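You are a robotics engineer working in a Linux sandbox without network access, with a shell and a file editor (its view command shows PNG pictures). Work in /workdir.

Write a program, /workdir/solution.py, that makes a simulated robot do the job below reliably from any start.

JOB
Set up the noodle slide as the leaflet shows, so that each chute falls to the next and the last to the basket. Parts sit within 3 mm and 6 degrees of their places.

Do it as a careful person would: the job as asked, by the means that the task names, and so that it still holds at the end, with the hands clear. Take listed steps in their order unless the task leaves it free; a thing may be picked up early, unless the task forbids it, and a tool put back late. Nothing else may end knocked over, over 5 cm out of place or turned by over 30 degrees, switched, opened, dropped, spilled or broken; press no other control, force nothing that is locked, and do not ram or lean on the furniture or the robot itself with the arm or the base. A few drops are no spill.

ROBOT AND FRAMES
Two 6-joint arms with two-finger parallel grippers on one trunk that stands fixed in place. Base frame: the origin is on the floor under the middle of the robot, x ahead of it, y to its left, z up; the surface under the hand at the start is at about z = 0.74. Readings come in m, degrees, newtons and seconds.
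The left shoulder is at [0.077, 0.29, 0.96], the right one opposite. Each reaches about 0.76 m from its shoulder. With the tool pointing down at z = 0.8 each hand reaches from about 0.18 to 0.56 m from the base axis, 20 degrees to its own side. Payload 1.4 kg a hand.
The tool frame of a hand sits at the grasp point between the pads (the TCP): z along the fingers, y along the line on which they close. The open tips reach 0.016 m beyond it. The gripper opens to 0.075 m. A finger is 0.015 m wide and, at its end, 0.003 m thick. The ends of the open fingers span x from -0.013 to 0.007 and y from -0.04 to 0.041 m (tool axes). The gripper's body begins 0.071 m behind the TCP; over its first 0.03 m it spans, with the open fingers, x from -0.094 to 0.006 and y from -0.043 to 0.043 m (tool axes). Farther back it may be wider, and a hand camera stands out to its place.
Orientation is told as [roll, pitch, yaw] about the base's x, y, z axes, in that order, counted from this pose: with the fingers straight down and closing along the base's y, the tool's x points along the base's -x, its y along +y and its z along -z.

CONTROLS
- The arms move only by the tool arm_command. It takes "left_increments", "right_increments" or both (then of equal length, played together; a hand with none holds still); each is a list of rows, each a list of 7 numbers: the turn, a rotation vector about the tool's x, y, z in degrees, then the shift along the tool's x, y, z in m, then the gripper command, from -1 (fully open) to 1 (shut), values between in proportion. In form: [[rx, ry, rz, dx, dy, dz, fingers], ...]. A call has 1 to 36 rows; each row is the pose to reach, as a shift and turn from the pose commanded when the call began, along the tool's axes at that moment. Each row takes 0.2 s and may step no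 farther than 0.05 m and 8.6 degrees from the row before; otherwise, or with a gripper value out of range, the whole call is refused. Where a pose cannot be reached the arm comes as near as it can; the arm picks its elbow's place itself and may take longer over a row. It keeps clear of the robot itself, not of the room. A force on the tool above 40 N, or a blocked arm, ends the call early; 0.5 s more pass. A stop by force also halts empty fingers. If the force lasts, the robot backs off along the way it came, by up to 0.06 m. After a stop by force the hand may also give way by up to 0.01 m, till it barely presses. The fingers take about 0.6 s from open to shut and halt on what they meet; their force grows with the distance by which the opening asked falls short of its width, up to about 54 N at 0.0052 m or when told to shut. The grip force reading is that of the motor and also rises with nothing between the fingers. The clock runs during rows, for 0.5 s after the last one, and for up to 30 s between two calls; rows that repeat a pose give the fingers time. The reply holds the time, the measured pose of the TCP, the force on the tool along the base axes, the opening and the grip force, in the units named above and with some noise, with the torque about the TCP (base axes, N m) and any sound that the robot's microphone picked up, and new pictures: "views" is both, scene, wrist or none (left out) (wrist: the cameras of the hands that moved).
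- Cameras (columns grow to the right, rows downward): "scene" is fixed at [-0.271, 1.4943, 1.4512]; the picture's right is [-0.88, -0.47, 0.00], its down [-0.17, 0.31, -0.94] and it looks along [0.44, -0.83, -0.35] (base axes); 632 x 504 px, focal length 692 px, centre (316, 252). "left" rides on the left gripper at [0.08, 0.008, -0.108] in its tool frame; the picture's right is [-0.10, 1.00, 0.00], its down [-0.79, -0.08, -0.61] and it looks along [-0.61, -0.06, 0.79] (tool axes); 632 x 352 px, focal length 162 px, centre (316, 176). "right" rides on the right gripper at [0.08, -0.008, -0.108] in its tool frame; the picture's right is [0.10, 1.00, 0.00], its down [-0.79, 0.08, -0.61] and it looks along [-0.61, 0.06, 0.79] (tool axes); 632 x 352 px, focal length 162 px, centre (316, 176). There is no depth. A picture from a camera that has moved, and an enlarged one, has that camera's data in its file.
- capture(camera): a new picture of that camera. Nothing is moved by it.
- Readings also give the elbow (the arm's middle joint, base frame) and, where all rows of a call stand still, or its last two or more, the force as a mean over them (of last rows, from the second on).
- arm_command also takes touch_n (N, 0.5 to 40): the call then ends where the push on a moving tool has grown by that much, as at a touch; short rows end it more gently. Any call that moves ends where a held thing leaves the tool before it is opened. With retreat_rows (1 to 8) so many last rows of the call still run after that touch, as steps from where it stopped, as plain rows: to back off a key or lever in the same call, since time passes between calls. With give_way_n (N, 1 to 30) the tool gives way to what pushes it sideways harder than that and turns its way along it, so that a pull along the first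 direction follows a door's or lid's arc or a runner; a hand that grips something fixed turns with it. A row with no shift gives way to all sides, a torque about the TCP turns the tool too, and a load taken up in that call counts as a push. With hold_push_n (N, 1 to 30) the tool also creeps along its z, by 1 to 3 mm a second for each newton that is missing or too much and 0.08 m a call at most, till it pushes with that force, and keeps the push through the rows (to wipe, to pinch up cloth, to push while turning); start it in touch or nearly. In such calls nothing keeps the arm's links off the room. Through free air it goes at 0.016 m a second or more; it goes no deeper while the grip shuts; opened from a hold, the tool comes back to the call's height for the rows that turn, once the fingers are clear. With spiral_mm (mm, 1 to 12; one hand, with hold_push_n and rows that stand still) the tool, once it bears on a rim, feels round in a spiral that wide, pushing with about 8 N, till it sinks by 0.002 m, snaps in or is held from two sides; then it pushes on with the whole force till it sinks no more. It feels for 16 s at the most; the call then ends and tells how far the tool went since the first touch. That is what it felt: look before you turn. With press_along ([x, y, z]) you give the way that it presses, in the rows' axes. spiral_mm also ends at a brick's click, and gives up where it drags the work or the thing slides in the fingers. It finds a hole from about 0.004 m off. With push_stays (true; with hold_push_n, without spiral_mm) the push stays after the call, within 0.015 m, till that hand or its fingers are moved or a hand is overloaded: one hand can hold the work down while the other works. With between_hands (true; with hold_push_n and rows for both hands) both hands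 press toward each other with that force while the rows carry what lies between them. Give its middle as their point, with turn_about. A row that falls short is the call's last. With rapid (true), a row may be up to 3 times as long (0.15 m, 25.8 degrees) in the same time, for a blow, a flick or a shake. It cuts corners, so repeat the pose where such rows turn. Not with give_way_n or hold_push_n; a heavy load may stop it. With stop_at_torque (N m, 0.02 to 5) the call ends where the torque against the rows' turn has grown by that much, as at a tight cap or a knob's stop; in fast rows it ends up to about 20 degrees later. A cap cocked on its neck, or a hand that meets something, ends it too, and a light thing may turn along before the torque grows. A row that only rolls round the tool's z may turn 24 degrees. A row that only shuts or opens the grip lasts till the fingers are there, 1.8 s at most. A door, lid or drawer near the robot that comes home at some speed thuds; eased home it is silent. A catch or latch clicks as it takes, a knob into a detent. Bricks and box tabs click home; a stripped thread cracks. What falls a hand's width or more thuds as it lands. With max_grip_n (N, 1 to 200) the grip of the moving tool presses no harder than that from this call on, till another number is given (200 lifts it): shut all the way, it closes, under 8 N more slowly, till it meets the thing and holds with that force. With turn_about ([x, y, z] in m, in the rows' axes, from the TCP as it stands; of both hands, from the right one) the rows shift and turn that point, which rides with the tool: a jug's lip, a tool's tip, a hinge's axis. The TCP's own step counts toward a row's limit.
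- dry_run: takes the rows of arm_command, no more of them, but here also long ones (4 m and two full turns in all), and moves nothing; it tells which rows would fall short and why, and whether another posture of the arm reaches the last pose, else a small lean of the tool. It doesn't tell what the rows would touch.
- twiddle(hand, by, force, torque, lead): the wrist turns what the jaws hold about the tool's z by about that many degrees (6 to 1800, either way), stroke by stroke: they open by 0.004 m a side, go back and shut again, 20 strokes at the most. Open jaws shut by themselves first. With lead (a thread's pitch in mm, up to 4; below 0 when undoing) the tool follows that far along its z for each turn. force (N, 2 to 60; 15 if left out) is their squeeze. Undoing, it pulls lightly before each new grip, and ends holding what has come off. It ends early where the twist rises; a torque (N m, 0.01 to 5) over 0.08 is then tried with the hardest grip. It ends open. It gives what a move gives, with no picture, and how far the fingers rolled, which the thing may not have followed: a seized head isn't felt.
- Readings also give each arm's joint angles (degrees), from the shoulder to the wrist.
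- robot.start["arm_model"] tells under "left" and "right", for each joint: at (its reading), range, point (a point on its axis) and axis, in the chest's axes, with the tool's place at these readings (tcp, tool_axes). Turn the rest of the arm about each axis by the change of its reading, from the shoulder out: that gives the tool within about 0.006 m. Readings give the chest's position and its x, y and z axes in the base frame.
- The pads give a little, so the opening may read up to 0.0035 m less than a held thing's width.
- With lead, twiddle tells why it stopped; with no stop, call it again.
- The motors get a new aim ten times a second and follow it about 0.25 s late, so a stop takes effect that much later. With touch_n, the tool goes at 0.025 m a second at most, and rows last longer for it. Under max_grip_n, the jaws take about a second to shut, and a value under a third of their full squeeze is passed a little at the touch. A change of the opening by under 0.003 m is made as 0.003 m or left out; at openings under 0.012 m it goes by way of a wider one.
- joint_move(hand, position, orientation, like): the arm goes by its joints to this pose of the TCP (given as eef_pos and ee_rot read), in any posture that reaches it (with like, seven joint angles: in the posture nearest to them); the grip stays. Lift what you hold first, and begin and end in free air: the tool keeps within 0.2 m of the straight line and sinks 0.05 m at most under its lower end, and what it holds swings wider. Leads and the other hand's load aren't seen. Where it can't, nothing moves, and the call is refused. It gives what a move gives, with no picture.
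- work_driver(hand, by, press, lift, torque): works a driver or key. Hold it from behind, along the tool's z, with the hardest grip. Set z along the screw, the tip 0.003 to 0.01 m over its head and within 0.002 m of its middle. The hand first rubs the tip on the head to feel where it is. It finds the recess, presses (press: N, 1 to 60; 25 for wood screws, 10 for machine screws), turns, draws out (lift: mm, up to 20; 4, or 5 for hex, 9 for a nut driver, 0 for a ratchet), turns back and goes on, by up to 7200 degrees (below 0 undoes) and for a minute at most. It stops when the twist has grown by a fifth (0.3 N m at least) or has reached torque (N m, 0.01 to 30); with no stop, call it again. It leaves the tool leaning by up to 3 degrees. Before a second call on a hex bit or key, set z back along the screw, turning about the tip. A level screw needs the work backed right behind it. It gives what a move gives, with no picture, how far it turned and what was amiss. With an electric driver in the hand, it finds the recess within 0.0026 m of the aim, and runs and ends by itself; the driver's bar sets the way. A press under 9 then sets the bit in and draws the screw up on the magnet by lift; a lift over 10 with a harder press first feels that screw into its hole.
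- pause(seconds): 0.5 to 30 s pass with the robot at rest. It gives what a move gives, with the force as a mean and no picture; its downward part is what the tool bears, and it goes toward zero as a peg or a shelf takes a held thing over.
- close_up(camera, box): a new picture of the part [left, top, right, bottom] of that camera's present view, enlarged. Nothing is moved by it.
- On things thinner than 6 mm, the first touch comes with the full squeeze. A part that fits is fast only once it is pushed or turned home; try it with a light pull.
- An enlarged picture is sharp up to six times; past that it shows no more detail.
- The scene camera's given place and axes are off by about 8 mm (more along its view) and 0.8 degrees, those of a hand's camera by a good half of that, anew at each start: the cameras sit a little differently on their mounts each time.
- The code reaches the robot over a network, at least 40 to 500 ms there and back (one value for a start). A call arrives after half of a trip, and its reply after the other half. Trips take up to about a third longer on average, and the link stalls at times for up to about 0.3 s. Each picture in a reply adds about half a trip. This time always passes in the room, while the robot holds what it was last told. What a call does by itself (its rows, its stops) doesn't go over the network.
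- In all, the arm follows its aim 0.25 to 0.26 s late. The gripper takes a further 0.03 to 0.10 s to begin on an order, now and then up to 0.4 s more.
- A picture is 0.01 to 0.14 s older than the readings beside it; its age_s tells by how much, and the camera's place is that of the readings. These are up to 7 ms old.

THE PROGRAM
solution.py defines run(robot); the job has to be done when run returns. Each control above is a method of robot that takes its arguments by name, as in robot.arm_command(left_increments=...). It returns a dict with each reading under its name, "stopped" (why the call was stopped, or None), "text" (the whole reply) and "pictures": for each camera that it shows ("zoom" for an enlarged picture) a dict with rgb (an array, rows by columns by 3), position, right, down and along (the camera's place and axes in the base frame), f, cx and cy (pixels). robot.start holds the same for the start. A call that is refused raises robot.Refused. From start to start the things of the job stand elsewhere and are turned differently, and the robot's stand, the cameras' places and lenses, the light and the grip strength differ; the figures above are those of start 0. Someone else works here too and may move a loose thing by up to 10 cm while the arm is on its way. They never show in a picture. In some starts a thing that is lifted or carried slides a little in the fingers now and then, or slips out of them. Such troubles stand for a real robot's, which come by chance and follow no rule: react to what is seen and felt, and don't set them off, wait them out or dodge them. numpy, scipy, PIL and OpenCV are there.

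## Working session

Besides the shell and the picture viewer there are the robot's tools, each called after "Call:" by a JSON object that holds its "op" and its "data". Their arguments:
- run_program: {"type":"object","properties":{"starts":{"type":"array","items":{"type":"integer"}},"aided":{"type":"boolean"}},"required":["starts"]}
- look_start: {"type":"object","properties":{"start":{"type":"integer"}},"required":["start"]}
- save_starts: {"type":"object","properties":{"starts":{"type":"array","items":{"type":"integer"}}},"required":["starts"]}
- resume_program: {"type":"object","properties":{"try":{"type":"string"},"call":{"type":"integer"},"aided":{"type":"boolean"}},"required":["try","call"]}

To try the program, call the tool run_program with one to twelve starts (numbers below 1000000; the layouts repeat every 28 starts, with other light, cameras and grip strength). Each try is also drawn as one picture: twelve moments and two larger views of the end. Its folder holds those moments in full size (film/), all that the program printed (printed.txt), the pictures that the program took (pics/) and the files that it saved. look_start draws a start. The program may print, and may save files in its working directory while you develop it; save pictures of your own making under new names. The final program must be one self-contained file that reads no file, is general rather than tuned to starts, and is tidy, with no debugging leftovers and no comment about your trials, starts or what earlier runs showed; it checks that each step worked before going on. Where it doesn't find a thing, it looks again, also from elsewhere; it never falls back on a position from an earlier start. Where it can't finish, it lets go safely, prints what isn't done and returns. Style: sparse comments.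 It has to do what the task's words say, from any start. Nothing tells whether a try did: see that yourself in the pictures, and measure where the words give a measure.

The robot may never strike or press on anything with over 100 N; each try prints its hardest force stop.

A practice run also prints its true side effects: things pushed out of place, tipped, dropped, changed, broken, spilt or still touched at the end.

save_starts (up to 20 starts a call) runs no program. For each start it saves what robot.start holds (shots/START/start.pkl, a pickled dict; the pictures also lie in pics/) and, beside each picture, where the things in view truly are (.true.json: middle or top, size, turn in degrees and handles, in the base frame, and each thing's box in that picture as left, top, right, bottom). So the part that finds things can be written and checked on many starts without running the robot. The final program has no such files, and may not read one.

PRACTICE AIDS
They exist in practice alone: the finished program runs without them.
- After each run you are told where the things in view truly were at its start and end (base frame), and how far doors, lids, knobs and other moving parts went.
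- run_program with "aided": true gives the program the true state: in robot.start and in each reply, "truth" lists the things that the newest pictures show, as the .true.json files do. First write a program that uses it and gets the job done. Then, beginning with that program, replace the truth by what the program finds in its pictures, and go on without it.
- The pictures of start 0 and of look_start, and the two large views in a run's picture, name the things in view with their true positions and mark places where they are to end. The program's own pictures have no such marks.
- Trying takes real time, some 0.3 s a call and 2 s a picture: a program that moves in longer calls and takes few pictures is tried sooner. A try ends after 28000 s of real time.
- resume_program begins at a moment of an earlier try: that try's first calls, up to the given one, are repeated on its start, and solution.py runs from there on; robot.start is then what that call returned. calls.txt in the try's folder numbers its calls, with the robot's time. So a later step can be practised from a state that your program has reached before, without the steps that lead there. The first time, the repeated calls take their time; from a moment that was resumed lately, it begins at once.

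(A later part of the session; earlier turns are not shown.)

Call:
{"op": "run_program", "data": {"starts": [0,1,4,5,9,13], "aided": true}}

```text
start 0: the program ran to its end; ended at 1102 s after 428 calls; force stops 0; side effects: none; picture: runs/019_start0/film.png
truly, at the start (base frame, m): noodle slide base middle [0.499, 0.03, 0.757], turned -91.0 degrees; post piece middle [0.439, -0.18, 0.776], turned -90.0 degrees; bamboo chute middle [0.458, 0.307, 0.77], turned -92.0 degrees; post piece middle [0.577, -0.424, 0.776], turned -47.0 degrees; post piece middle [0.439, -0.24, 0.776], turned -90.0 degrees; bamboo chute middle [0.532, 0.304, 0.77], turned -92.0 degrees; post piece middle [0.503, -0.171, 0.776], turned 114.0 degrees; post piece middle [0.439, -0.3, 0.776], turned -90.0 degrees; post piece middle [0.514, -0.267, 0.776], turned -131.0 degrees; bamboo chute middle [0.689, 0.356, 0.765], turned -10.0 degrees; dipping cup middle [0.445, -0.37, 0.77], turned -90.0 degrees; dipping cup middle [0.507, -0.432, 0.77], turned -90.0 degrees; noodle basket middle [0.554, 0.471, 0.764], turned -92.0 degrees; spring onion dish middle [0.469, 0.474, 0.757], turned -92.0 degrees; water pump middle [0.583, -0.19, 0.77], turned -90.0 degrees; riser pipe middle [0.592, -0.375, 0.848], turned -90.0 degrees
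truly, at the end (base frame, m): noodle slide base middle [0.499, 0.03, 0.757], turned -91.0 degrees; post piece middle [0.439, -0.18, 0.776], turned -90.0 degrees; bamboo chute middle [0.458, 0.307, 0.77], turned -92.0 degrees; post piece middle [0.577, -0.424, 0.776], turned -47.0 degrees; post piece middle [0.439, -0.24, 0.776], turned -90.0 degrees; bamboo chute middle [0.532, 0.304, 0.77], turned -92.0 degrees; post piece middle [0.503, -0.171, 0.776], turned 114.0 degrees; post piece middle [0.439, -0.3, 0.776], turned -90.0 degrees; post piece middle [0.514, -0.267, 0.776], turned -131.0 degrees; bamboo chute middle [0.689, 0.356, 0.765], turned -10.0 degrees; dipping cup middle [0.504, -0.082, 0.779], turned -32.0 degrees; dipping cup middle [0.507, -0.012, 0.779], turned -63.0 degrees; noodle basket middle [0.428, -0.059, 0.765], turned 89.0 degrees; spring onion dish middle [0.508, 0.057, 0.766], turned -157.0 degrees; water pump middle [0.581, -0.093, 0.771], turned -91.0 degrees; riser pipe middle [0.592, -0.375, 0.848], turned -90.0 degrees
Not in place: post, post, post, lowest chute, post, post, middle chute, post, highest chute, riser, spout

start 1: the program ran to its end; ended at 748 s after 281 calls; force stops 0; side effects: none; picture: runs/019_start1/film.png
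truly, at the start (base frame, m): noodle slide base middle [0.484, 0.135, 0.757], turned 169.0 degrees; post piece middle [0.439, -0.08, 0.776], turned -90.0 degrees; bamboo chute middle [0.457, 0.403, 0.77], turned -91.0 degrees; post piece middle [0.584, -0.351, 0.776], turned -109.0 degrees; post piece middle [0.439, -0.14, 0.776], turned -90.0 degrees; bamboo chute middle [0.531, 0.402, 0.77], turned -91.0 degrees; post piece middle [0.493, -0.067, 0.776], turned -65.0 degrees; post piece middle [0.439, -0.2, 0.776], turned -90.0 degrees; post piece middle [0.515, -0.238, 0.776], turned -122.0 degrees; bamboo chute middle [0.605, 0.401, 0.77], turned -91.0 degrees; dipping cup middle [0.445, -0.27, 0.77], turned -90.0 degrees; dipping cup middle [0.507, -0.332, 0.77], turned -90.0 degrees; noodle basket middle [0.548, 0.57, 0.764], turned -91.0 degrees; spring onion dish middle [0.463, 0.571, 0.757], turned -91.0 degrees; water pump middle [0.583, -0.09, 0.77], turned -90.0 degrees; riser pipe middle [0.592, -0.275, 0.848], turned -90.0 degrees
truly, at the end (base frame, m): noodle slide base middle [0.484, 0.135, 0.757], turned 169.0 degrees; post piece middle [0.439, -0.08, 0.776], turned -90.0 degrees; bamboo chute middle [0.457, 0.403, 0.77], turned -91.0 degrees; post piece middle [0.584, -0.351, 0.776], turned -109.0 degrees; post piece middle [0.439, -0.14, 0.776], turned -90.0 degrees; bamboo chute middle [0.531, 0.402, 0.77], turned -91.0 degrees; post piece middle [0.493, -0.067, 0.776], turned -65.0 degrees; post piece middle [0.439, -0.2, 0.776], turned -90.0 degrees; post piece middle [0.515, -0.238, 0.776], turned -122.0 degrees; bamboo chute middle [0.605, 0.401, 0.77], turned -91.0 degrees; dipping cup middle [0.445, -0.27, 0.77], turned -90.0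 degrees; dipping cup middle [0.507, -0.332, 0.77], turned -90.0 degrees; noodle basket middle [0.602, 0.553, 0.764], turned -87.0 degrees; spring onion dish middle [0.463, 0.571, 0.757], turned -91.0 degrees; water pump middle [0.35, 0.076, 0.771], turned -11.0 degrees; riser pipe middle [0.592, -0.275, 0.848], turned -90.0 degrees
Not in place: basket, cup, cup, dish, post, post, post, lowest chute, post, post, middle chute, post, highest chute, riser, spout

start 4: the program ran to its end; ended at 1291 s after 512 calls; force stops 0; side effects: slide post is still touched; picture: runs/019_start4/film.png
truly, at the start (base frame, m): noodle slide base middle [0.5, 0.029, 0.757], turned -94.0 degrees; post piece middle [0.439, -0.18, 0.776], turned -90.0 degrees; bamboo chute middle [0.443, 0.306, 0.77], turned -90.0 degrees; post piece middle [0.528, -0.175, 0.776], turned -114.0 degrees; post piece middle [0.439, -0.24, 0.776], turned -90.0 degrees; bamboo chute middle [0.517, 0.306, 0.77], turned -90.0 degrees; post piece middle [0.495, -0.278, 0.776], turned 93.0 degrees; post piece middle [0.439, -0.3, 0.776], turned -90.0 degrees; post piece middle [0.648, -0.336, 0.771], turned 5.0 degrees; bamboo chute middle [0.649, 0.41, 0.765], turned -45.0 degrees; dipping cup middle [0.445, -0.37, 0.77], turned -90.0 degrees; dipping cup middle [0.533, -0.365, 0.77], turned 169.0 degrees; noodle basket middle [0.532, 0.473, 0.764], turned -90.0 degrees; spring onion dish middle [0.447, 0.473, 0.757], turned -90.0 degrees; water pump middle [0.559, -0.256, 0.77], turned 78.0 degrees; riser pipe middle [0.592, -0.375, 0.848], turned -90.0 degrees
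truly, at the end (base frame, m): noodle slide base middle [0.5, 0.029, 0.757], turned -94.0 degrees; post piece middle [0.531, 0.122, 0.793], turned -94.0 degrees; bamboo chute middle [0.443, 0.305, 0.77], turned -90.0 degrees; post piece middle [0.432, 0.068, 0.793], turned 176.0 degrees; post piece middle [0.587, 0.025, 0.824], turned -4.0 degrees; bamboo chute middle [0.517, 0.305, 0.77], turned -90.0 degrees; post piece middle [0.495, -0.278, 0.776], turned 93.0 degrees; post piece middle [0.439, -0.3, 0.776], turned -90.0 degrees; post piece middle [0.648, -0.336, 0.771], turned 5.0 degrees; bamboo chute middle [0.649, 0.41, 0.765], turned -45.0 degrees; dipping cup middle [0.505, -0.015, 0.779], turned -72.0 degrees; dipping cup middle [0.501, -0.085, 0.779], turned -153.0 degrees; noodle basket middle [0.425, -0.056, 0.765], turned 87.0 degrees; spring onion dish middle [0.508, 0.056, 0.766], turned -148.0 degrees; water pump middle [0.578, -0.097, 0.771], turned 87.0 degrees; riser pipe middle [0.592, -0.375, 0.848], turned -90.0 degrees
Not in place: post, lowest chute, post, post, middle chute, post, highest chute, riser, spout

start 5: the program ran to its end; ended at 1225 s after 587 calls; force stops 1, the hardest at 40 N; side effects: slide post is still touched; picture: runs/019_start5/film.png
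truly, at the start (base frame, m): noodle slide base middle [0.494, 0.039, 0.757], turned -90.0 degrees; post piece middle [0.439, -0.18, 0.776], turned -90.0 degrees; bamboo chute middle [0.443, 0.306, 0.77], turned -90.0 degrees; post piece middle [0.529, -0.19, 0.776], turned -177.0 degrees; post piece middle [0.439, -0.24, 0.776], turned -90.0 degrees; bamboo chute middle [0.517, 0.306, 0.77], turned -90.0 degrees; post piece middle [0.493, -0.246, 0.776], turned -169.0 degrees; post piece middle [0.439, -0.3, 0.776], turned -90.0 degrees; post piece middle [0.503, -0.3, 0.776], turned -90.0 degrees; bamboo chute middle [0.596, 0.378, 0.77], turned 92.0 degrees; dipping cup middle [0.445, -0.37, 0.77], turned -90.0 degrees; dipping cup middle [0.507, -0.432, 0.77], turned -90.0 degrees; noodle basket middle [0.532, 0.473, 0.764], turned -90.0 degrees; spring onion dish middle [0.447, 0.473, 0.757], turned -90.0 degrees; water pump middle [0.594, -0.208, 0.77], turned -76.0 degrees; riser pipe middle [0.592, -0.375, 0.848], turned -90.0 degrees
truly, at the end (base frame, m): noodle slide base middle [0.494, 0.039, 0.757], turned -90.0 degrees; post piece middle [0.519, 0.135, 0.793], turned -91.0 degrees; bamboo chute middle [0.443, 0.306, 0.77], turned -90.0 degrees; post piece middle [0.529, -0.19, 0.776], turned -177.0 degrees; post piece middle [0.519, 0.134, 0.843], turned -92.0 degrees; bamboo chute middle [0.424, 0.075, 0.837], turned -90.0 degrees; post piece middle [0.583, 0.042, 0.875], turned -179.0 degrees; post piece middle [0.58, 0.04, 0.793], turned -90.0 degrees; post piece middle [0.424, 0.074, 0.793], turned 0.0 degrees; bamboo chute middle [0.596, 0.378, 0.77], turned 92.0 degrees; dipping cup middle [0.503, -0.072, 0.781], turned -30.0 degrees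; dipping cup middle [0.503, -0.001, 0.779], turned -49.0 degrees; noodle basket middle [0.425, -0.051, 0.765], turned 90.0 degrees; spring onion dish middle [0.502, 0.068, 0.766], turned -6.0 degrees; water pump middle [0.579, -0.081, 0.771], turned -90.0 degrees; riser pipe middle [0.592, -0.375, 0.848], turned -90.0 degrees
Not in place: post, middle chute, post, highest chute, riser, spout

start 9: the program ran to its end; ended at 1315 s after 631 calls; force stops 0; side effects: slide chute is still touched; picture: runs/019_start9/film.png
truly, at the start (base frame, m): noodle slide base middle [0.512, 0.074, 0.757], turned -91.0 degrees; post piece middle [0.439, -0.13, 0.776], turned -90.0 degrees; bamboo chute middle [0.443, 0.356, 0.77], turned -90.0 degrees; post piece middle [0.493, -0.115, 0.776], turned 153.0 degrees; post piece middle [0.439, -0.19, 0.776], turned -90.0 degrees; bamboo chute middle [0.517, 0.356, 0.77], turned -90.0 degrees; post piece middle [0.503, -0.19, 0.776], turned -90.0 degrees; post piece middle [0.439, -0.25, 0.776], turned -90.0 degrees; post piece middle [0.503, -0.25, 0.776], turned -90.0 degrees; bamboo chute middle [0.613, 0.375, 0.77], turned 103.0 degrees; dipping cup middle [0.445, -0.32, 0.77], turned -90.0 degrees; dipping cup middle [0.519, -0.324, 0.77], turned 71.0 degrees; noodle basket middle [0.532, 0.523, 0.764], turned -90.0 degrees; spring onion dish middle [0.447, 0.523, 0.757], turned -90.0 degrees; water pump middle [0.583, -0.14, 0.77], turned -90.0 degrees; riser pipe middle [0.592, -0.325, 0.848], turned -90.0 degrees
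truly, at the end (base frame, m): noodle slide base middle [0.513, 0.074, 0.757], turned -91.0 degrees; post piece middle [0.443, 0.111, 0.793], turned -1.0 degrees; bamboo chute middle [0.545, 0.17, 0.929], turned 179.0 degrees; post piece middle [0.54, 0.168, 0.843], turned 179.0 degrees; post piece middle [0.54, 0.168, 0.793], turned -91.0 degrees; bamboo chute middle [0.444, 0.111, 0.837], turned -91.0 degrees; post piece middle [0.598, 0.071, 0.843], turned -2.0 degrees; post piece middle [0.598, 0.072, 0.793], turned -92.0 degrees; post piece middle [0.503, -0.25, 0.776], turned -90.0 degrees; bamboo chute middle [0.613, 0.375, 0.77], turned 103.0 degrees; dipping cup middle [0.518, 0.033, 0.779], turned -60.0 degrees; dipping cup middle [0.517, -0.039, 0.779], turned 118.0 degrees; noodle basket middle [0.441, -0.016, 0.765], turned 89.0 degrees; spring onion dish middle [0.521, 0.102, 0.766], turned -102.0 degrees; water pump middle [0.594, -0.047, 0.771], turned -91.0 degrees; riser pipe middle [0.592, -0.325, 0.848], turned -90.0 degrees
Not in place: middle chute, post, highest chute, riser, spout

start 13: the program ran to its end; ended at 1705 s after 664 calls; force stops 0; side effects: none; picture: runs/019_start13/film.png
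truly, at the start (base frame, m): noodle slide base middle [0.505, -0.014, 0.757], turned -90.0 degrees; post piece middle [0.439, -0.23, 0.776], turned -90.0 degrees; bamboo chute middle [0.443, 0.256, 0.77], turned -90.0 degrees; post piece middle [0.582, -0.487, 0.776], turned -49.0 degrees; post piece middle [0.439, -0.29, 0.776], turned -90.0 degrees; bamboo chute middle [0.517, 0.256, 0.77], turned -90.0 degrees; post piece middle [0.491, -0.36, 0.776], turned 37.0 degrees; post piece middle [0.439, -0.35, 0.776], turned -90.0 degrees; post piece middle [0.542, -0.384, 0.776], turned 142.0 degrees; bamboo chute middle [0.684, 0.348, 0.758], turned -58.0 degrees; dipping cup middle [0.445, -0.42, 0.77], turned -90.0 degrees; dipping cup middle [0.507, -0.482, 0.77], turned -90.0 degrees; noodle basket middle [0.532, 0.423, 0.764], turned -90.0 degrees; spring onion dish middle [0.447, 0.423, 0.757], turned -90.0 degrees; water pump middle [0.523, -0.232, 0.77], turned 13.0 degrees; riser pipe middle [0.592, -0.425, 0.848], turned -90.0 degrees
truly, at the end (base frame, m): noodle slide base middle [0.505, -0.014, 0.757], turned -90.0 degrees; post piece middle [0.53, 0.082, 0.793], turned -90.0 degrees; bamboo chute middle [0.531, 0.082, 0.887], turned -180.0 degrees; post piece middle [0.582, -0.487, 0.776], turned -49.0 degrees; post piece middle [0.435, 0.021, 0.793], turned -90.0 degrees; bamboo chute middle [0.436, 0.021, 0.837], turned -90.0 degrees; post piece middle [0.591, -0.013, 0.843], turned 0.0 degrees; post piece middle [0.53, 0.082, 0.843], turned -90.0 degrees; post piece middle [0.591, -0.013, 0.793], turned -180.0 degrees; bamboo chute middle [0.684, 0.348, 0.758], turned -58.0 degrees; dipping cup middle [0.513, -0.055, 0.779], turned -71.0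 degrees; dipping cup middle [0.514, -0.125, 0.779], turned -67.0 degrees; noodle basket middle [0.437, -0.106, 0.765], turned 90.0 degrees; spring onion dish middle [0.512, 0.014, 0.766], turned -156.0 degrees; water pump middle [0.592, -0.133, 0.771], turned 91.0 degrees; riser pipe middle [0.592, -0.425, 0.848], turned -90.0 degrees
Not in place: post, highest chute, riser, spout
```

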